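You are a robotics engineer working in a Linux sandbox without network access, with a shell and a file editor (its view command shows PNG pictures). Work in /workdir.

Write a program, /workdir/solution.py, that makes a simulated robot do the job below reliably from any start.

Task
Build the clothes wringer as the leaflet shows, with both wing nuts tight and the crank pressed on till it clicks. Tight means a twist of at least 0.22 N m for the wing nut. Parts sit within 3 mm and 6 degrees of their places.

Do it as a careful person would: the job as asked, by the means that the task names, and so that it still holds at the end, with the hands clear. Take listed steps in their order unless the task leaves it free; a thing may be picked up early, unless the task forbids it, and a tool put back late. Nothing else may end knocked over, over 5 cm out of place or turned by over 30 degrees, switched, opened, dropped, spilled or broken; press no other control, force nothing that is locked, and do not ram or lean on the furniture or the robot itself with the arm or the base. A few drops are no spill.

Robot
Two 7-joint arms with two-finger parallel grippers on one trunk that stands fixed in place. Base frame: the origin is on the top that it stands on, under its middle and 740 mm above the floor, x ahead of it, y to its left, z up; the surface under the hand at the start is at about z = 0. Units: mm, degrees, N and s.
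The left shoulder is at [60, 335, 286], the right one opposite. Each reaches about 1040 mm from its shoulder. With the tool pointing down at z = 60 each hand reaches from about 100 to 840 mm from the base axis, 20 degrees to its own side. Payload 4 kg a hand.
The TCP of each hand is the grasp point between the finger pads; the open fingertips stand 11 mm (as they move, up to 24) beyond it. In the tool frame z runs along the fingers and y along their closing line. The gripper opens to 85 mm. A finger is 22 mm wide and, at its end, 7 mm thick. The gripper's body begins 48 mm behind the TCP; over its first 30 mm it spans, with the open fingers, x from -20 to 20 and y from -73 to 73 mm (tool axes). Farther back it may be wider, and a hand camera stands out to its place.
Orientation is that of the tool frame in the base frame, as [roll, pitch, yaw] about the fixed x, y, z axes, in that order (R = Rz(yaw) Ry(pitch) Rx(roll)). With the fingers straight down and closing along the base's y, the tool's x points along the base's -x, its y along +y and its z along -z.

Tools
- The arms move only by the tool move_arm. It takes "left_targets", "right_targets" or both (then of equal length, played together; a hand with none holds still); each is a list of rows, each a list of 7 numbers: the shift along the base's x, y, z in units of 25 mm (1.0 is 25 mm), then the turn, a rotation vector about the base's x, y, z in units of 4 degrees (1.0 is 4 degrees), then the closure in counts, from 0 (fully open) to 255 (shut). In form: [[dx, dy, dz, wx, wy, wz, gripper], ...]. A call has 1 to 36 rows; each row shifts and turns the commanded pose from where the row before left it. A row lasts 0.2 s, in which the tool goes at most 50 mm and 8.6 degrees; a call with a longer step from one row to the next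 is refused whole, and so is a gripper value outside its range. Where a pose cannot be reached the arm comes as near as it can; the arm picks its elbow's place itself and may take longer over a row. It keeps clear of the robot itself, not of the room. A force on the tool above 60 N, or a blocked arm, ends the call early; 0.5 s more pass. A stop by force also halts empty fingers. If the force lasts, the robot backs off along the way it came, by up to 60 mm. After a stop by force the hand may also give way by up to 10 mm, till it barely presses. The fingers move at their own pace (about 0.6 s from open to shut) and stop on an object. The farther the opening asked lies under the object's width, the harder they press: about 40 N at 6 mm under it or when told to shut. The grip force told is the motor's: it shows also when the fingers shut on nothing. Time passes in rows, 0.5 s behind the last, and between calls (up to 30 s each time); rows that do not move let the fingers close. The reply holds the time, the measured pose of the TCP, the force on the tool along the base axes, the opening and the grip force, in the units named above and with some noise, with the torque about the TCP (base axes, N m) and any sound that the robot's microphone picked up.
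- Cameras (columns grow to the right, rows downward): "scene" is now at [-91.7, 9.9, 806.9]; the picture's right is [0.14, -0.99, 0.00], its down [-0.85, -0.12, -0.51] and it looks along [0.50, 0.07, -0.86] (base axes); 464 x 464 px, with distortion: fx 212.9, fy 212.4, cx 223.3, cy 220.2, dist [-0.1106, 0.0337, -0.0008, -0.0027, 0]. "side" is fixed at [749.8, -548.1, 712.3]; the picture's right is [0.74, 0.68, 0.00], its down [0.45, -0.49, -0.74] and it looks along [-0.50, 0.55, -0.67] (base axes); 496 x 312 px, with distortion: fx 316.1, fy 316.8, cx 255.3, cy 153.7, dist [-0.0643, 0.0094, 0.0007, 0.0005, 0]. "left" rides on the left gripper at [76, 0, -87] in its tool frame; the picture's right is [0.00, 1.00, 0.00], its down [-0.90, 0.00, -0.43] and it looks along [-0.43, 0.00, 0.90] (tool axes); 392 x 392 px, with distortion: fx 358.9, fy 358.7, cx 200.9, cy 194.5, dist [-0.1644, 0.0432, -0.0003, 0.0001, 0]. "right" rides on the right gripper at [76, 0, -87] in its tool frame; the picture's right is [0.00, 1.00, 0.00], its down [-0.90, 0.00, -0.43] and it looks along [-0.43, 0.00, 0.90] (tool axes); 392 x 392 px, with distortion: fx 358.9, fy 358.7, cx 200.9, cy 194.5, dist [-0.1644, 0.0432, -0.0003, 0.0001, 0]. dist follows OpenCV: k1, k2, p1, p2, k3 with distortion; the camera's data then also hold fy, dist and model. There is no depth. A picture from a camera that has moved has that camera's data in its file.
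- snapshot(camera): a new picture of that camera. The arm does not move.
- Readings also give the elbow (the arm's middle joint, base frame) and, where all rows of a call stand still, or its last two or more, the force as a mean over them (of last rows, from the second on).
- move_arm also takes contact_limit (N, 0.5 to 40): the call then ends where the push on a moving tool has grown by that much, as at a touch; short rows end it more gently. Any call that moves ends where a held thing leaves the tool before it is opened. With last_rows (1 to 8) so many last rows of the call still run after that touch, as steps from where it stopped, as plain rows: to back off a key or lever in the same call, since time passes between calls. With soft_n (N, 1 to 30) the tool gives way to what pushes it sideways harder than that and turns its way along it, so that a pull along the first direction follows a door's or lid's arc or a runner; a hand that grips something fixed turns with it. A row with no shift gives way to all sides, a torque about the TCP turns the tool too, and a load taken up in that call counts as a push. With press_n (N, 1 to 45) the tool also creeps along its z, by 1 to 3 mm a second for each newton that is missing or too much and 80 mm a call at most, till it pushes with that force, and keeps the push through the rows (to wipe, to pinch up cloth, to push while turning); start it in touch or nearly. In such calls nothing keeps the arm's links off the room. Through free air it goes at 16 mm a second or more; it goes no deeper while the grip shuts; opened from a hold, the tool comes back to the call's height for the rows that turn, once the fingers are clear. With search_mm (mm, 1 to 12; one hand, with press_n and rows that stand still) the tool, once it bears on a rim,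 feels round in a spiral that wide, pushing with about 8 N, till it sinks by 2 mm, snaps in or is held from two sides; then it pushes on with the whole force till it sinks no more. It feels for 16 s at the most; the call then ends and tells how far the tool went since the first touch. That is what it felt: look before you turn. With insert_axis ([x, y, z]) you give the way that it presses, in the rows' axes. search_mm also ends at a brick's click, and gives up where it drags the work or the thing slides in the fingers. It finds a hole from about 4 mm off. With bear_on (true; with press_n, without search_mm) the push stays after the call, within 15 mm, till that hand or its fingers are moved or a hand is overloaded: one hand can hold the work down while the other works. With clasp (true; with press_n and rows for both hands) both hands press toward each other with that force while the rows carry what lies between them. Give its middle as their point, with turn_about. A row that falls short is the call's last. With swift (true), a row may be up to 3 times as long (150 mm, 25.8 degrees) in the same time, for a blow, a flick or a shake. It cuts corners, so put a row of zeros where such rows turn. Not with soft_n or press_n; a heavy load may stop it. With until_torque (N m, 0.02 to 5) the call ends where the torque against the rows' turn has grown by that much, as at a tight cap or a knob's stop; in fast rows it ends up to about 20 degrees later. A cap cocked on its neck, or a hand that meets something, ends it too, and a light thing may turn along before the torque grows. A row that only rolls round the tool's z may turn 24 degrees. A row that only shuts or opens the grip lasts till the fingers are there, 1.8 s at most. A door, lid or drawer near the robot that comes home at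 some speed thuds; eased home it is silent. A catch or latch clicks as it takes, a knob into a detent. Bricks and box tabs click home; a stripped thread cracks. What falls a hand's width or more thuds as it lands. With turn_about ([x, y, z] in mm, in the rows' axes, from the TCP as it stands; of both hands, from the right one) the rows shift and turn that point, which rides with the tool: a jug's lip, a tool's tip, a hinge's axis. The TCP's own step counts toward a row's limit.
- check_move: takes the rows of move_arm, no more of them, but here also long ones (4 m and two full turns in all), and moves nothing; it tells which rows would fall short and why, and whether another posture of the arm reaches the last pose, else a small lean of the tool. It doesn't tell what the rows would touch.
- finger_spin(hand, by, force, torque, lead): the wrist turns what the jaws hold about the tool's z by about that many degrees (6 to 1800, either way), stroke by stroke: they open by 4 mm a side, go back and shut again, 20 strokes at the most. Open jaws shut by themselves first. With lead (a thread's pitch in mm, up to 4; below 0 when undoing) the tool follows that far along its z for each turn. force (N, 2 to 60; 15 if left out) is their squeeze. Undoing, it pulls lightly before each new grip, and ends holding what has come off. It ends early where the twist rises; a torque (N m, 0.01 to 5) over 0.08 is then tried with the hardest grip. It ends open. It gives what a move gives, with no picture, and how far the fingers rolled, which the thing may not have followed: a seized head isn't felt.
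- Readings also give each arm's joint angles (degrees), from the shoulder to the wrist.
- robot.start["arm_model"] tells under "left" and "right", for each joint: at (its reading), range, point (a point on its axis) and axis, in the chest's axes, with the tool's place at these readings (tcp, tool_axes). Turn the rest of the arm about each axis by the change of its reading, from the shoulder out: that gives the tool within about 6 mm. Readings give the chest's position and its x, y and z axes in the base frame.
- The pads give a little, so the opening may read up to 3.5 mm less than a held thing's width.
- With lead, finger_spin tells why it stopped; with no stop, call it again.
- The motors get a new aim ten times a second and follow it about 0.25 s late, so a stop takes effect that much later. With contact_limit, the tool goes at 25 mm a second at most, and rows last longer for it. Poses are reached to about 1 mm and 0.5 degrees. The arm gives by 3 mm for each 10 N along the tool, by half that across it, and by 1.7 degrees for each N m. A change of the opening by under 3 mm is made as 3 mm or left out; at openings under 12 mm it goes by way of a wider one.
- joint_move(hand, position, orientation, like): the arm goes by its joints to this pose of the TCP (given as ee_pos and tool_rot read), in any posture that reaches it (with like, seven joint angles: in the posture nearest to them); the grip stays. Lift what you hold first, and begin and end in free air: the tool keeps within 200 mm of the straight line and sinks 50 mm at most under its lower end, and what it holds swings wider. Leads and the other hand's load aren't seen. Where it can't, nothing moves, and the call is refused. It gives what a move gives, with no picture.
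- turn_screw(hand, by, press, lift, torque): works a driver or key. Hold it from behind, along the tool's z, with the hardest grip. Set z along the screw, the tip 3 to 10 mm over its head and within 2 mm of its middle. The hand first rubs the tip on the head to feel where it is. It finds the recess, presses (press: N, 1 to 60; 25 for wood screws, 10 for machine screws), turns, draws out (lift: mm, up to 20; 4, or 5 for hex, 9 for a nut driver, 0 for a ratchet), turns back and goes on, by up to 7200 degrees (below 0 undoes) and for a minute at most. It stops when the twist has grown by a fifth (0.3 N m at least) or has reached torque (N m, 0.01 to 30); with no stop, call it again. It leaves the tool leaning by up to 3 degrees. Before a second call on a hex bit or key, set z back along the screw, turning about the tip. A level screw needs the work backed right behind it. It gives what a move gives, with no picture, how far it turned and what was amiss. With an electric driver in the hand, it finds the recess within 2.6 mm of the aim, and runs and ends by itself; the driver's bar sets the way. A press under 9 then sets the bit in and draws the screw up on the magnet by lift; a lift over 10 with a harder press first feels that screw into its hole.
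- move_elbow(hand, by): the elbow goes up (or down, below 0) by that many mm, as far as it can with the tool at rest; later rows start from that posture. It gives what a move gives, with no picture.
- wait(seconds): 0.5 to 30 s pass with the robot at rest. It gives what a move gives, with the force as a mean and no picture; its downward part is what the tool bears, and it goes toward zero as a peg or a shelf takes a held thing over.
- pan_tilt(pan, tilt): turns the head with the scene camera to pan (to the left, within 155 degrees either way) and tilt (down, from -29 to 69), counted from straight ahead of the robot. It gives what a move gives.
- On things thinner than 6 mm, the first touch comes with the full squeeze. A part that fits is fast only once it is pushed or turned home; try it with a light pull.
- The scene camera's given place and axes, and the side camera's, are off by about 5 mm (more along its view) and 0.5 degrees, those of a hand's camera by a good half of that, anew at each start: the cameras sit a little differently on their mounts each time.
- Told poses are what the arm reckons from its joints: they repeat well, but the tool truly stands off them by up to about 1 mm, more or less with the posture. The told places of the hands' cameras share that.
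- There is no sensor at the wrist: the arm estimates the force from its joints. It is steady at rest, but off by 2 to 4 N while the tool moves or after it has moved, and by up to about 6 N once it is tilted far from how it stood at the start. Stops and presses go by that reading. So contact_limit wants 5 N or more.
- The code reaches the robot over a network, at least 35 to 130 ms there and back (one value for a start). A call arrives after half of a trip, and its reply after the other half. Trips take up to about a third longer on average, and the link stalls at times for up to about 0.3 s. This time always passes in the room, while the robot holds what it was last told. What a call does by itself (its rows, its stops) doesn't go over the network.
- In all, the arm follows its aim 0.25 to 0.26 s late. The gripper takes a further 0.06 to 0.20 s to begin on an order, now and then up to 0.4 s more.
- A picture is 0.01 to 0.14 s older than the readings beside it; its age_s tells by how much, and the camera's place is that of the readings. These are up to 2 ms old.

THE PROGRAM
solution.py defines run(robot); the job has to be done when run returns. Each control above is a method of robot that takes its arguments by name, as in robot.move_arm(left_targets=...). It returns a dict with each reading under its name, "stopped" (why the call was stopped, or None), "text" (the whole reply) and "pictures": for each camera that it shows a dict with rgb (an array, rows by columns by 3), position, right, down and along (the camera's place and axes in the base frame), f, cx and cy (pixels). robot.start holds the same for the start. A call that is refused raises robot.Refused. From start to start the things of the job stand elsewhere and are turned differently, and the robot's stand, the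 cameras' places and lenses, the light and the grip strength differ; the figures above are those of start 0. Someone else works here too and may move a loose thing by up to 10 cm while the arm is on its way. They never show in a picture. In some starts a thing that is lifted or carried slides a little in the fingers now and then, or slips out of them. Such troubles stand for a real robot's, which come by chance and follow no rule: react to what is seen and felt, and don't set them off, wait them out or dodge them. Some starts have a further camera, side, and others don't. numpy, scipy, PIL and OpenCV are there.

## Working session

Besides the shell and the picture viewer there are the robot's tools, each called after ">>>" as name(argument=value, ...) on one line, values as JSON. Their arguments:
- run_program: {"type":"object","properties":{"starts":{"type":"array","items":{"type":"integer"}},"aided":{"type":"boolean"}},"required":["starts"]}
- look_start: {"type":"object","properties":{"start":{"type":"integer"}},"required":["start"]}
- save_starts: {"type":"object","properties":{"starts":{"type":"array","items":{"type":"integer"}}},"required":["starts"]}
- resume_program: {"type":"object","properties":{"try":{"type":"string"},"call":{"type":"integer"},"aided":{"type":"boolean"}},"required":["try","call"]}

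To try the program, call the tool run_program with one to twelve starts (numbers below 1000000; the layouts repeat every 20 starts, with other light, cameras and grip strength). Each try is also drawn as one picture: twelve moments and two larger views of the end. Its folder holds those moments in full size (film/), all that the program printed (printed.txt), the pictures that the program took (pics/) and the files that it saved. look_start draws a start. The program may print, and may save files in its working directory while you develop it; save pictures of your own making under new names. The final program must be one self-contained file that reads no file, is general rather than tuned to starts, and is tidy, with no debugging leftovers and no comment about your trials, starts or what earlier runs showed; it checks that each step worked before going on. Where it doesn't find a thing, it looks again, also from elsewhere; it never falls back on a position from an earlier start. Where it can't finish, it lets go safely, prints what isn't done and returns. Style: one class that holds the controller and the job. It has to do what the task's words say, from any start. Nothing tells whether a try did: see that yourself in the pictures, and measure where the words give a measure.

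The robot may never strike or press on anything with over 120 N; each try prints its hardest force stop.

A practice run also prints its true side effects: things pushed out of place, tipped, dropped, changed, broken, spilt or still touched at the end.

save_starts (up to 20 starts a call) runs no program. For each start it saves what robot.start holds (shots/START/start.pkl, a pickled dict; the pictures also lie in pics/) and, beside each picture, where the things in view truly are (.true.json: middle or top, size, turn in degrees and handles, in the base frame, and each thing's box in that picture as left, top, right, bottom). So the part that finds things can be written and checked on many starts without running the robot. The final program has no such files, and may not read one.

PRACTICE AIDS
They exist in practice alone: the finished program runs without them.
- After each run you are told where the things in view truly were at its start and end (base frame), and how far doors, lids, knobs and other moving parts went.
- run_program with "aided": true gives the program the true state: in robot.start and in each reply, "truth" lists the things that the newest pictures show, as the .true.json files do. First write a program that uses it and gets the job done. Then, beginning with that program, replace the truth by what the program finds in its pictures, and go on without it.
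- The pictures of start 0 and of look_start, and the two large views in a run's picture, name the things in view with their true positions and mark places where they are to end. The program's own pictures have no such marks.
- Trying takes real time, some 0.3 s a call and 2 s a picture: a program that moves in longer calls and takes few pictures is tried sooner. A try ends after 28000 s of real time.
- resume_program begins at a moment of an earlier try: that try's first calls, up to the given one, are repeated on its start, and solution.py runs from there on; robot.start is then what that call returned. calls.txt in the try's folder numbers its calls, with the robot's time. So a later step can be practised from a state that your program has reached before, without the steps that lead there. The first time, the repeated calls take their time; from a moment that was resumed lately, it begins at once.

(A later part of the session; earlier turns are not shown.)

View /tmp/a.png

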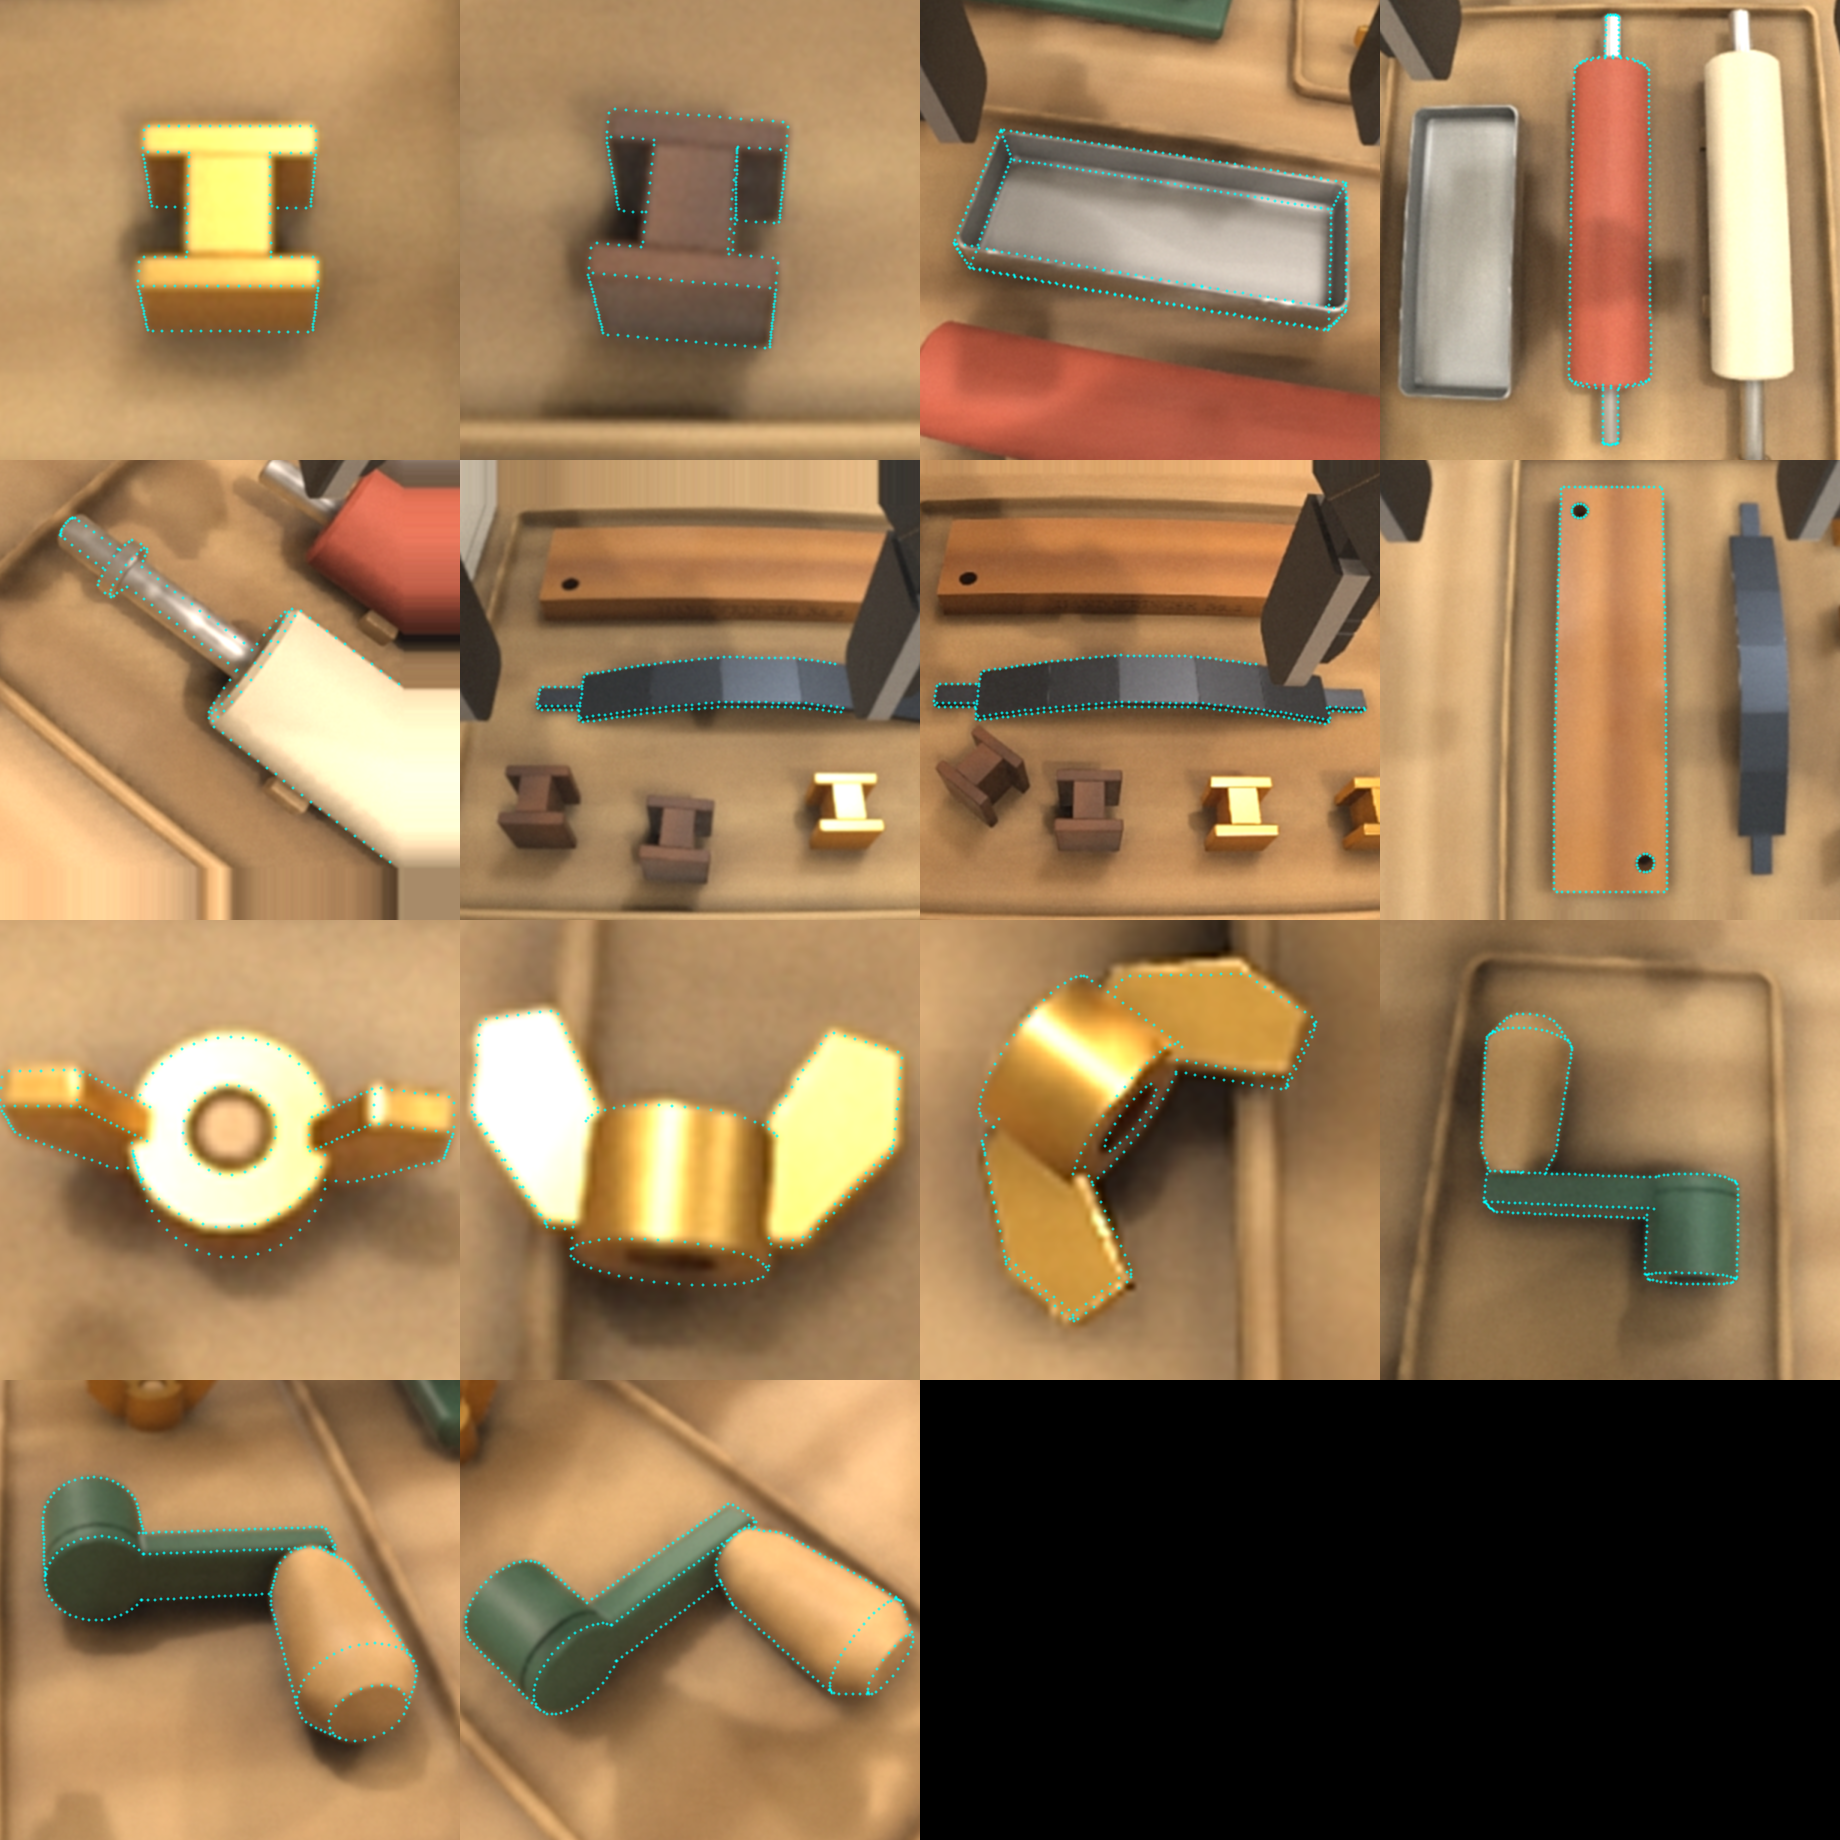

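```bash
cd /workdir; ls; ls dev runs; cat dev/geo.py dev/vis.py
```

```text
dev
pics
runs
shots
solution.py
start0
tab.py
dev:
base0.py
cal.pkl
collect.py
ctl0.py
geo.py
mont.py
shapes.py
tools.py
vis.py

runs:
002_start1
003_start0
004_start0
005_start2
006_start16
006_start3
007_start104
007_start12
007_start131
007_start25
007_start49
007_start77
"""Builds the clothes wringer with two arms and their hand cameras."""
from types import SimpleNamespace

import cv2
import numpy as np
from scipy.spatial import ConvexHull
from scipy.spatial.transform import Rotation

X, Y, Z = np.eye(3)


# ---------------------------------------------------------------- poses (4 x 4, mm and degrees)

def shift(x=0.0, y=0.0, z=0.0):
    pose = np.eye(4)
    pose[:3, 3] = x, y, z
    return pose


def turn(axis, angle=1.0):
    pose = np.eye(4)
    pose[:3, :3] = Rotation.from_rotvec(np.multiply(axis, angle), degrees=True).as_matrix()
    return pose


def nudge(six):
    """Pose from a shift and a rotation vector."""
    return shift(*six[:3]) @ turn(six[3:])


def six_of(pose):
    return np.r_[pose[:3, 3], Rotation.from_matrix(pose[:3, :3]).as_rotvec(degrees=True)]


def inv(pose):
    return np.linalg.inv(pose)


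def apply(pose, points):
    return np.asarray(points, float) @ pose[:3, :3].T + pose[:3, 3]


def norm(v):
    return np.linalg.norm(v, axis=-1)


def heading(v):
    return np.degrees(np.arctan2(v[1], v[0]))


def wrap(angle, period=360.0):
    return (angle + period / 2) % period - period / 2


# ---------------------------------------------------------------- shapes made of convex solids

def box(x, y, z):
    return np.array([(a, b, c) for a in x for b in y for c in z], float)


def lathe(axis, profile, at=(0, 0, 0), sides=24):
    """Round solid about a coordinate axis; the profile lists (place on the axis, radius)."""
    angle = np.arange(sides) * 2 * np.pi / sides
    rings = [np.c_[np.full(sides, s), r * np.cos(angle), r * np.sin(angle)] for s, r in profile]
    return np.roll(np.vstack(rings), axis, axis=1) + at


def slab(axis, span, outline):
    """A convex outline in the other two coordinates, drawn out along a coordinate axis."""
    return np.array([np.insert(np.array(p, float), axis, s) for s in span for p in outline])


def mirrored(solids, *signs):
    return list(solids) + [s * sign for sign in signs for s in solids]


def depth_in(planes, points):
    """How far the points lie inside the deepest solid (negative outside)."""
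    return np.max([-(points @ p[:, :3].T + p[:, 3]).max(-1) for p in planes], axis=0)


def make_shape(solids, spacing=2.5):
    """Bounding planes of the solids and sample points on their edges."""
    planes, samples = [], []
    for corners in solids:
        hull = ConvexHull(corners)
        normal = hull.equations[:, :3]
        planes.append(np.unique(hull.equations.round(5), axis=0))
        for i, neighbours in enumerate(hull.neighbors):
            for k, j in enumerate(neighbours):
                if j > i and normal[i] @ normal[j] < 0.9999:
                    a, b = corners[np.delete(hull.simplices[i], k)]
                    count = max(1, round(norm(b - a) / spacing))
                    for t in (np.arange(count) + 0.5) / count:
                        samples.append(np.r_[a + t * (b - a), (b - a) / norm(b - a), normal[i], normal[j]])
    point, tangent, face_a, face_b = np.split(np.array(samples), 4, axis=1)
    sharp = (face_a * face_b).sum(1) < 0.85
    angle = (np.arange(12) + 0.5)[:, None, None] * np.pi / 6
    ring = point + 0.2 * (np.cos(angle) * face_a + np.sin(angle) * np.cross(tangent, face_a))
    filled = (depth_in(planes, ring) > 0).sum(0)
    keep = (filled < 12) & ~(sharp & (filled == 6))
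    return SimpleNamespace(planes=planes, point=point[keep], tangent=tangent[keep], face_a=face_a[keep],
                           face_b=face_b[keep], sharp=sharp[keep], corners=np.vstack(solids))


# ---------------------------------------------------------------- pictures and fitting shapes to them

def make_view(picture, tool, opening=85.0):
    """A hand camera's picture with the pose of the tool and the camera's told place on it."""
    camera = np.eye(4)
    camera[:3] = np.c_[picture["right"], picture["down"], picture["along"], picture["position"]]
    rgb = picture["rgb"].astype(np.float32)
    tone = cv2.GaussianBlur((rgb / 255) ** GAMMA, (0, 0), 0.7)
    slopes = [cv2.Scharr(tone, cv2.CV_32F, *order, scale=1 / 32) for order in ((1, 0), (0, 1))]
    return SimpleNamespace(
        rgb=rgb, slopes=slopes, level=cv2.GaussianBlur(norm(tone), (0, 0), 3) + 0.25 * np.median(norm(tone)), tool=tool, told=inv(tool) @ camera, camera=camera, opening=opening, blockers=[],
        focal=np.array([picture["f"], picture.get("fy", picture["f"])]),
        centre=np.array([picture["cx"], picture["cy"]]), dist=np.array(picture.get("dist", np.zeros(5)), float))


def project(view, points, camera=None):
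    """Pixels of base-frame points; points outside the field of view land far outside the picture."""
    local = apply(inv(view.camera if camera is None else camera), points)
    flat = local[..., :2] / np.maximum(local[..., 2:], 1.0)
    x, y = flat[..., 0], flat[..., 1]
    k1, k2, p1, p2, k3 = view.dist
    r2 = np.minimum(x * x + y * y, 1.2)
    bent = flat * (1 + r2 * (k1 + r2 * (k2 + r2 * k3)))[..., None]
    bent += np.stack([2 * p1 * x * y + p2 * (r2 + 2 * x * x), p1 * (r2 + 2 * y * y) + 2 * p2 * x * y], -1)
    return np.clip(bent * view.focal + view.centre, -3000, 3000)


def at_height(view, pixels, z):
    """Where the rays of these pixels meet the level z."""
    matrix = np.array([[view.focal[0], 0, view.centre[0]], [0, view.focal[1], view.centre[1]], [0, 0, 1]])
    flat = cv2.undistortPoints(np.array(pixels, float).reshape(-1, 1, 2), matrix, view.dist)[:, 0]
    rays = np.c_[flat, np.ones(len(flat))] @ view.camera[:3, :3].T
    return view.camera[:3, 3] + rays * (z - view.camera[2, 3]) / np.minimum(rays[:, 2:], -0.05)


def in_picture(view, pixels, margin=3):
    return np.all((pixels > margin) & (pixels < np.array(view.rgb.shape[1::-1]) - 1 - margin), axis=-1)


def sample(image, pixels):
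    pixels = pixels.astype(np.float32)
    return cv2.remap(image, pixels[..., 0], pixels[..., 1], cv2.INTER_LINEAR, borderMode=cv2.BORDER_REPLICATE)


def hidden(shape, pose, points, eye):
    """Which of the base-frame points the shape hides from the eye."""
    back = inv(pose)
    points, eye = apply(back, points), apply(back, eye)
    result = np.zeros(len(points), bool)
    for planes in shape.planes:
        near = points @ planes[:, :3].T + planes[:, 3] + 0.15
        rise = planes[:, :3] @ eye + planes[:, 3] + 0.15 - near
        cross = -near / np.where(np.abs(rise) < 1e-9, 1e-9, rise)
        result |= np.where(rise < 0, cross, 0).max(1).clip(0) < np.where(rise >= 0, cross, 1).min(1).clip(None, 1)
    return result


def seen_edges(view, shape, pose, others=()):
    """Edge points of the shape that the view shows: own-frame points, their pixels and normals in the picture."""
    eye = view.camera[:3, 3]
    sight = apply(inv(pose), eye) - shape.point
    front_a, front_b = (sight * shape.face_a).sum(1) > 0, (sight * shape.face_b).sum(1) > 0
    index = np.flatnonzero((front_a != front_b) | (front_a & shape.sharp))
    index = index[in_picture(view, project(view, apply(pose, shape.point[index])))]
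    for blocker, place in [(shape, pose), *view.blockers, *others]:
        index = index[~hidden(blocker, place, apply(pose, shape.point[index]), eye)]
    points = shape.point[index]
    pixels = project(view, apply(pose, points))
    along = project(view, apply(pose, points + shape.tangent[index])) - pixels
    keep = norm(along) > 0.25 * view.focal[0] / norm(sight[index])
    return points[keep], pixels[keep], (along[:, ::-1] * [1, -1] / norm(along)[:, None].clip(1e-6))[keep]


def edge_strength(view, pixels, normals):
    """Colour change across the given normals, less the change along the edge."""
    right, down = (sample(slope, pixels) for slope in view.slopes)
    nx, ny = normals[..., :1], normals[..., 1:]
    return (norm(right * nx + down * ny) - 0.7 * norm(down * nx - right * ny)).clip(0)


def nearest_edges(view, pixels, normals, reach):
    """Distance along each normal to the picture's best edge within reach, and a weight for it."""
    steps = np.arange(-reach - 1, reach + 1.01, 0.5)
    strength = edge_strength(view, pixels[:, None] + steps[:, None] * normals[:, None], normals[:, None])
    strength /= sample(view.level, pixels[:, None]) * GAMMA
    before, middle, after = strength[:, :-2], strength[:, 1:-1], strength[:, 2:]
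    merit = np.where((middle >= before) & (middle > after), middle / (middle + EDGE), 0)
    best = (merit * np.exp(-0.5 * (steps[1:-1] / (0.8 * reach)) ** 2)).argmax(1)
    before, middle, after, merit = (a[np.arange(len(best)), best] for a in (before, middle, after, merit))
    fraction = 0.5 * (before - after) / np.minimum(before - 2 * middle + after, -1e-6)
    return steps[1:-1][best] + 0.5 * fraction.clip(-1, 1), merit ** 2


def fit(scene, slack, start=None, reaches=(8, 6, 4, 3, 2, 2)):
    """Finds the numbers for which scene(numbers), a list of (view, camera pose, shape, pose, other things),
    lies on the pictures' edges. slack is how far each number may be from zero."""
    slack = np.array(slack, float)
    numbers = np.zeros(len(slack)) if start is None else np.array(start, float)
    for reach in reaches:
        marks = []
        for view, camera, shape, pose, others in scene(numbers):
            view.camera = camera
            points, pixels, normals = seen_edges(view, shape, pose, others)
            offset, weight = nearest_edges(view, pixels, normals, reach) if len(points) else (np.zeros(0),) * 2
            marks.append((points, pixels + offset[:, None] * normals, normals, weight))

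        def misses(values):
            return np.concatenate([((project(view, apply(pose, points), camera) - found) * normals).sum(1)
                                   for (view, camera, _, pose, _), (points, found, normals, _)
                                   in zip(scene(values), marks)])

        weight = np.concatenate([mark[3] for mark in marks])
        miss = misses(numbers)
        slope = np.stack([(misses(numbers + 0.01 * unit) - miss) / 0.01 for unit in np.eye(len(slack))], 1)
        step = np.zeros(len(slack))
        for _ in range(5):
            trust = 0.25 * weight / (1 + ((miss + slope @ step) / (0.3 * reach)) ** 2)
            step = -np.linalg.solve(slope.T @ (slope * trust[:, None]) + np.diag(slack ** -2.0),
                                    slope.T @ (miss * trust) + numbers / slack ** 2)
        numbers = numbers + step
    return numbers


def agreement(view, shape, pose, others=()):
    """Share of the shape's visible edge points that lie on an edge of the picture, and how many there are."""
    _, pixels, normals = seen_edges(view, shape, pose, others)
    if len(pixels) < 8:
        return 0.0, len(pixels)
    offset, weight = nearest_edges(view, pixels, normals, 2)
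    return float(np.mean((np.abs(offset) < 1.2) & (weight > 0.15))), len(pixels)


EDGE = 0.02
GAMMA = 1.0
```

```bash
cd /workdir; cat dev/shapes.py dev/ctl0.py dev/tools.py; cat dev/collect.py | head -120
```

```text
def frame_solids(base=11.5, top=165.8, ux=95, ut=6.6, slot=6.85, floor=44, wb=37.3, wt=27.9, sy=18, sr=3.8, ch=2.6, chz=5,
                 px=122, py=55, pc=2, st=202):
    cheek = slab(0, (ux - ut, ux + ut), [(slot, base), (wb, base), (wt, top), (slot + ch, top), (slot, top - chz)])
    sill = box((ux - ut, ux + ut), (-slot, slot), (base, floor))
    stud = lathe(2, [(top, sr), (st, sr)], (ux, sy, 0))
    plate = box((-px, px), (-py, py), (pc, base))
    return [plate] + mirrored([cheek, cheek * [1, -1, 1], sill, stud], [-1, -1, 1])


def pad_solids(g=42.6, t=6.6, w=10.9, tip=10.9, cx=2.8, cz=3.3, top=-26.4):
    pad = slab(1, (g, g + t), [(-w, top), (w, top), (w, tip - cz), (w - cx, tip), (cx - w, tip), (-w, tip - cz)])
    return mirrored([pad], [1, -1, 1])


def block_solids(h=11, a=13, b=8, w=13, web=6):
    return [box((-b, b), (-web, web), (-h, h))] + mirrored([box((b, a), (-w, w), (-h, h))], [-1, 1, 1])


def pan_solids(a=75, b=29, h=22, t=1):
    return [box((-a, a), (-b, b), (0, 1))] + mirrored([box((-a, a), (b - t, b), (0, h)), box((a - t, a), (-b, b), (0, h))], [-1, -1, 1])


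def roller_solids(r=20, l=82.5, c=1.5, s=5, e=110, c0=123.5, c1=127.5, cr=8, tip=146, long=0):
    body = lathe(0, [(-l, r - c), (c - l, r), (l - c, r), (l, r - c)], sides=32)
    if long:
        return [body, lathe(0, [(-e, s), (tip, s)]), lathe(0, [(c0, cr), (c1, cr)])]
    return [body, lathe(0, [(-e, s), (e, s)])]


def spring_solids(w=13, t=3, x1=17, z1=14, x2=52, z2=9.5, x3=86, z3=0, x4=106, tw=5, z4=0):
    def piece(a, za, b, zb, half):
        return slab(1, (-half, half), [(a, za), (b, zb), (b, zb + t), (a, za + t)])
    return [piece(-x1, z1, x1, z1, w)] + mirrored([piece(x1, z1, x2, z2, w), piece(x2, z2, x3, z3, w), piece(x3, z4, x4, z4, tw)], [-1, 1, 1])


def bar_solids(a=110, b=29, h=16, hx=95, hy=18, r=4.8):
    return [box((-a, a), (-b, b), (0, h))] + mirrored([lathe(2, [(h - 1, r), (h + 0.3, r)], (hx, hy, 0), 16)], [-1, -1, 1])


def nut_solids(r=9, h=12, t=2, x1=12, z1=2, x2=20, z2=11.5, x3=20, z3=21, x4=14, z4=23, x5=7.5, bore=4):
    wing = slab(1, (-t, t), [(x5, z1), (x1, z1), (x2, z2), (x3, z3), (x4, z4), (x5, h)])
    return [lathe(2, [(0, r), (h, r)]), lathe(2, [(h - 1, bore), (h + 0.3, bore)], sides=12)] + mirrored([wing], [-1, 1, 1])


def crank_solids(r=12, l=26, a0=17, aw=7, al=55, hz=48, h1=6, h2=9.5, h3=12, h4=8, x2=33, x3=63, x4=70):
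    return [lathe(0, [(0, r), (l, r)]), box((a0, l), (-aw, aw), (-al, -9)),
            lathe(0, [(l, h1), (x2, h2), (x3, h3), (x4, h4)], (0, 0, -hz))]


SIDE = {"left": 1, "right": -1}
DOWN = np.diag([-1.0, 1.0, -1.0, 1.0])


def lean_of(pose):
    """Rotation vector (degrees) that leans a tool from pointing straight down to this pose."""
    axis = np.cross(-Z, pose[:3, 2])
    return axis / max(norm(axis), 1e-9) * np.degrees(np.arctan2(norm(axis), -pose[2, 2]))


def yaw_of(pose):
    return heading((turn(-lean_of(pose)) @ pose @ DOWN)[:3, 0])


def tool_at(point, yaw, lean=(0, 0, 0)):
    return shift(*point) @ turn(lean) @ turn(Z, yaw) @ DOWN


class Wringer:
    def __init__(self, robot):
        self.robot = robot
        self.state = robot.start
        self.aim = {hand: self.tool(hand) for hand in SIDE}
        self.closure = {hand: 0 for hand in SIDE}
        self.told = {hand: make_view(robot.start["pictures"][hand], self.tool(hand)).told for hand in SIDE}
        self.n=0

    def tool(self, hand):
        pose = shift(*self.state[hand + "_ee_pos"])
        pose[:3, :3] = Rotation.from_euler("xyz", self.state[hand + "_tool_rot"], degrees=True).as_matrix()
        return pose

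    def easy_yaw(self, hand, point):
        return heading(point[:2] - [60, 335 * SIDE[hand]]) + 160 * SIDE[hand]

    def route(self, hand, start, goal, step):
        joints = self.state[hand + "_joint angles"]
        easy = self.easy_yaw(hand, start[:3, 3])
        guess = easy - SIDE[hand] * joints[6]
        first = guess + wrap(yaw_of(start) - guess)
        easy = self.easy_yaw(hand, goal[:3, 3])
        last = easy + wrap(yaw_of(goal) - easy)
        a, b = np.r_[start[:3, 3], first, lean_of(start)], np.r_[goal[:3, 3], last, lean_of(goal)]
        count = int(np.ceil(max(norm((b - a)[:3]) / step, (abs(last - first) + norm((b - a)[4:])) / 8, 1)))
        return [tool_at(v[:3], v[3], v[4:]) for v in np.linspace(a, b, count + 1)[1:]]

    def follow(self, hand, poses, **options):
        for begin in range(0, len(poses), 36):
            rows = []
            for pose in poses[begin:begin + 36]:
                rows.append([*((pose - self.aim[hand])[:3, 3] / 25), *(six_of(pose @ inv(self.aim[hand]))[3:] / 4), self.closure[hand]])
                self.aim[hand] = pose
            self.state = self.robot.move_arm(**{hand + "_targets": np.array(rows).tolist()}, **options)
            e=six_of(inv(self.aim[hand])@self.tool(hand))
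            print(hand,np.round(self.aim[hand][:3,3]),round(yaw_of(self.aim[hand])),'err',e.round(1),self.state[hand+'_joint angles'],self.state[hand+'_contact_force'],self.state['stopped'])
            if self.state["stopped"]:
                self.aim[hand] = self.tool(hand)
                return False
        return True

    def move(self, hand, goal, step=40, **options):
        return self.follow(hand, self.route(hand, self.aim[hand], goal, step)+[goal], **options)

    def snap(self, hand, tag):
        import pickle
        o=self.robot.snapshot(camera=hand)
        pickle.dump((o['pictures'][hand],dict(self.state,pictures=None,truth=o.get('truth'),hand=hand)),open(tag+'.pkl','wb'))
        return o
import sys,pickle,json,glob,os
sys.path.insert(0,'/workdir/dev')
from mont import mont
exec(open('/workdir/dev/geo.py').read()+open('/workdir/dev/vis.py').read()+open('/workdir/dev/shapes.py').read())
np.set_printoptions(precision=2,suppress=True,linewidth=160)
NOMINAL=np.eye(4); NOMINAL[:3,:3]=np.array([[0,1,0],[-np.cos(np.radians(25.5)),0,-np.sin(np.radians(25.5))],[-np.sin(np.radians(25.5)),0,np.cos(np.radians(25.5))]]).T; NOMINAL[:3,3]=[76,0,-87]
def loadv(f):
    p,o=pickle.load(open(f,'rb'))[:2]
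    cam=np.eye(4); cam[:3]=np.c_[p['right'],p['down'],p['along'],p['position']]
    v=make_view(p,cam@inv(NOMINAL)); v.name=f; v.truth=o.get('truth'); return v
def draw(view,items,scale=3,crop=None,raw=False,gain=1.0):
    im=cv2.resize((view.rgb*gain).clip(0,255).astype(np.uint8),None,fx=scale,fy=scale,interpolation=cv2.INTER_CUBIC)
    allp=[]
    for it in items:
        _,px,nn=seen_edges(view,*it)
        allp.append(px)
        if not raw:
            for q in px: cv2.circle(im,tuple(int(round(x)) for x in (q+0.5)*scale-0.5),1,(0,255,255),-1)
    if crop:
        c=(np.vstack(allp).min(0)+np.vstack(allp).max(0))/2*scale if sum(map(len,allp)) else np.array(im.shape[1::-1])/2
        im=cv2.getRectSubPix(im,(crop,crop),tuple(np.round(c)))
    return im[::-1,::-1].copy()
def ortho(view,pose,u,v,res=6,grid=10,gain=1.0):
    U,V=np.meshgrid(np.arange(u[0],u[1],1/res),np.arange(v[1],v[0],-1/res))
    im=sample(view.rgb,project(view,apply(pose,np.stack([U,V,0*U],-1)))); im=(im*gain).clip(0,255).astype(np.uint8)
    for a in range(int(np.ceil(u[0]/grid))*grid,int(u[1]),grid):
        x=int(round((a-u[0])*res)); im[::6,x]=(0,255,255); cv2.putText(im,str(a),(x+2,12),0,0.4,(255,255,255),1)
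    for b in range(int(np.ceil(v[0]/grid))*grid+grid*(v[0]%grid==0),int(v[1]),grid):
        y=int(round((v[1]-b)*res)); im[y,::6]=(0,255,255); cv2.putText(im,str(b),(0,y-2),0,0.4,(255,255,255),1)
    return im
def fitdims(fn,dims,free,scene,x0,slack,iters=(4,3,2,2,2),spacing=2.5):
    """joint fit of shape dimensions and scene numbers; scene(numbers,shape) as for fit"""
    from scipy.spatial import cKDTree
    x=np.array(x0,float); dims=dict(dims); slack=np.array(slack,float)
    for reach in iters:
        sol=fn(**dims); sh=make_shape(sol,spacing); V=np.vstack(sol)
        marks=[]
        for view,cam,s,pose,oth in scene(x,sh):
            view.camera=cam; pts,px,nn=seen_edges(view,s,pose,oth)
            if len(pts)==0: marks.append((pts,px,nn,np.zeros(0),None)); continue
            off,w=nearest_edges(view,px,nn,reach)
            W=None
            if s is sh:
                W=np.zeros((len(pts),len(V))); idx=cKDTree(sh.point).query(pts)[1]
                st=np.cumsum([0]+[len(a) for a in sol])
                for k,(p,t) in enumerate(zip(pts,sh.tangent[idx])):
                    d=V-p; al=d@t; on=norm(d-al[:,None]*t)<1e-4
                    for a,b in zip(st[:-1],st[1:]):
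                        ii=np.arange(a,b)[on[a:b]]
                        if len(ii)>=2 and al[ii].min()<0<al[ii].max():
                            i0=ii[al[ii].argmin()]; i1=ii[al[ii].argmax()]; f=-al[i0]/(al[i1]-al[i0]); W[k,i0]=1-f; W[k,i1]=f; break
                w=w*(W.sum(1)>0.5)
            marks.append((pts,px+off[:,None]*nn,nn,w,W))
        def res(z):
            d=dict(dims); d.update({k:dims[k]+z[len(x)+i] for i,k in enumerate(free)})
            dV=np.vstack(fn(**d))-V
            return np.concatenate([((project(view,apply(pose,pts+(W@dV if W is not None else 0)),cam)-f)*nn).sum(1) for (view,cam,_,pose,_),(pts,f,nn,w,W) in zip(scene(z[:len(x)],sh),marks)])
        z=np.r_[x,np.zeros(len(free))]; sl=np.r_[slack,np.full(len(free),2.0)]
        w=np.concatenate([m[3] for m in marks]); r=res(z); J=np.stack([(res(z+0.01*u)-r)/0.01 for u in np.eye(len(z))],1); st=np.zeros(len(z))
        for _ in range(8):
            t=0.25*w/(1+((r+J@st)/(0.3*reach))**2); H=J.T@(J*t[:,None])+np.diag(sl**-2.); st=-np.linalg.solve(H,J.T@(r*t)+z/sl**2)
        z=z+st; x=z[:len(x)]; dims.update({k:dims[k]+z[len(x)+i] for i,k in enumerate(free)})
    sd=np.sqrt(np.diag(np.linalg.inv(H)))
    print('x',x,'med res',np.median(np.abs((r+J@st)[w>0.2])).round(3)); print({k:(round(float(dims[k]),2),round(float(sd[len(x)+i]),2)) for i,k in enumerate(free)})
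    return x,dims
def defaults(fn):
    import inspect
    return {k:p.default for k,p in inspect.signature(fn).parameters.items()}
SETS=['/workdir/runs/006_start3','/workdir/runs/006_start16']+[f'/workdir/runs/007_start{s}' for s in (12,25,49,77,104,131)]
def truth(d,name): return [t for t in json.load(open(d+'/truth.json')) if t['name']==name]
fing=make_shape(mirrored([box((-13,13),(41,75),(-60,13))],[1,-1,1]))
def L(D,h,n):
    cal=pickle.load(open('/workdir/dev/cal.pkl','rb'))
    x=cal[D,h]; v=loadv(f'{D}/{h}_{n}.pkl' if os.path.exists(f'{D}/{h}_{n}.pkl') else f'{D}/{n}.pkl'); v.camera=v.tool@v.told@nudge(x[3:9]); v.blockers=[(fing,v.tool)]
    return v
R4='/workdir/runs/004_start0'
"""Builds the clothes wringer with two arms and their hand cameras."""
from types import SimpleNamespace

import cv2
import numpy as np
from scipy.spatial import ConvexHull
from scipy.spatial.transform import Rotation

X, Y, Z = np.eye(3)


# ---------------------------------------------------------------- poses (4 x 4, mm and degrees)

def shift(x=0.0, y=0.0, z=0.0):
    pose = np.eye(4)
    pose[:3, 3] = x, y, z
    return pose


def turn(axis, angle=1.0):
    pose = np.eye(4)
    pose[:3, :3] = Rotation.from_rotvec(np.multiply(axis, angle), degrees=True).as_matrix()
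    return pose


def nudge(six):
    """Pose from a shift and a rotation vector."""
    return shift(*six[:3]) @ turn(six[3:])


def six_of(pose):
    return np.r_[pose[:3, 3], Rotation.from_matrix(pose[:3, :3]).as_rotvec(degrees=True)]


def inv(pose):
    return np.linalg.inv(pose)


def apply(pose, points):
    return np.asarray(points, float) @ pose[:3, :3].T + pose[:3, 3]


def norm(v):
    return np.linalg.norm(v, axis=-1)


def heading(v):
    return np.degrees(np.arctan2(v[1], v[0]))


def wrap(angle, period=360.0):
    return (angle + period / 2) % period - period / 2


# ---------------------------------------------------------------- shapes made of convex solids

def box(x, y, z):
    return np.array([(a, b, c) for a in x for b in y for c in z], float)


def lathe(axis, profile, at=(0, 0, 0), sides=24):
    """Round solid about a coordinate axis; the profile lists (place on the axis, radius)."""
    angle = np.arange(sides) * 2 * np.pi / sides
    rings = [np.c_[np.full(sides, s), r * np.cos(angle), r * np.sin(angle)] for s, r in profile]
    return np.roll(np.vstack(rings), axis, axis=1) + at


def slab(axis, span, outline):
    """A convex outline in the other two coordinates, drawn out along a coordinate axis."""
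    return np.array([np.insert(np.array(p, float), axis, s) for s in span for p in outline])


def mirrored(solids, *signs):
    return list(solids) + [s * sign for sign in signs for s in solids]


def depth_in(planes, points):
    """How far the points lie inside the deepest solid (negative outside)."""
    return np.max([-(points @ p[:, :3].T + p[:, 3]).max(-1) for p in planes], axis=0)


def make_shape(solids, spacing=2.5):
    """Bounding planes of the solids and sample points on their edges."""
    planes, samples = [], []
    for corners in solids:
        hull = ConvexHull(corners)
        normal = hull.equations[:, :3]
        planes.append(np.unique(hull.equations.round(5), axis=0))
        for i, neighbours in enumerate(hull.neighbors):
            for k, j in enumerate(neighbours):
                if j > i and normal[i] @ normal[j] < 0.9999:
                    a, b = corners[np.delete(hull.simplices[i], k)]
                    count = max(1, round(norm(b - a) / spacing))
                    for t in (np.arange(count) + 0.5) / count:
                        samples.append(np.r_[a + t * (b - a), (b - a) / norm(b - a), normal[i], normal[j]])
    point, tangent, face_a, face_b = np.split(np.array(samples), 4, axis=1)
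    sharp = (face_a * face_b).sum(1) < 0.85
    angle = (np.arange(12) + 0.5)[:, None, None] * np.pi / 6
    ring = point + 0.2 * (np.cos(angle) * face_a + np.sin(angle) * np.cross(tangent, face_a))
    filled = (depth_in(planes, ring) > 0).sum(0)
    keep = (filled < 12) & ~(sharp & (filled == 6))
    return SimpleNamespace(planes=planes, point=point[keep], tangent=tangent[keep], face_a=face_a[keep],
                           face_b=face_b[keep], sharp=sharp[keep], corners=np.vstack(solids))


# ---------------------------------------------------------------- pictures and fitting shapes to them

def make_view(picture, tool, opening=85.0):
    """A hand camera's picture with the pose of the tool and the camera's told place on it."""
    camera = np.eye(4)
    camera[:3] = np.c_[picture["right"], picture["down"], picture["along"], picture["position"]]
    rgb = picture["rgb"].astype(np.float32)
    tone = cv2.GaussianBlur(np.sqrt(rgb + 8), (0, 0), 0.7)
    slopes = [cv2.Scharr(tone, cv2.CV_32F, *order, scale=1 / 32) for order in ((1, 0), (0, 1))]
    return SimpleNamespace(
        rgb=rgb, slopes=slopes, tool=tool, told=inv(tool) @ camera, camera=camera, opening=opening, blockers=[],
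        focal=np.array([picture["f"], picture.get("fy", picture["f"])]),
        centre=np.array([picture["cx"], picture["cy"]]), dist=np.array(picture.get("dist", np.zeros(5)), float))
```

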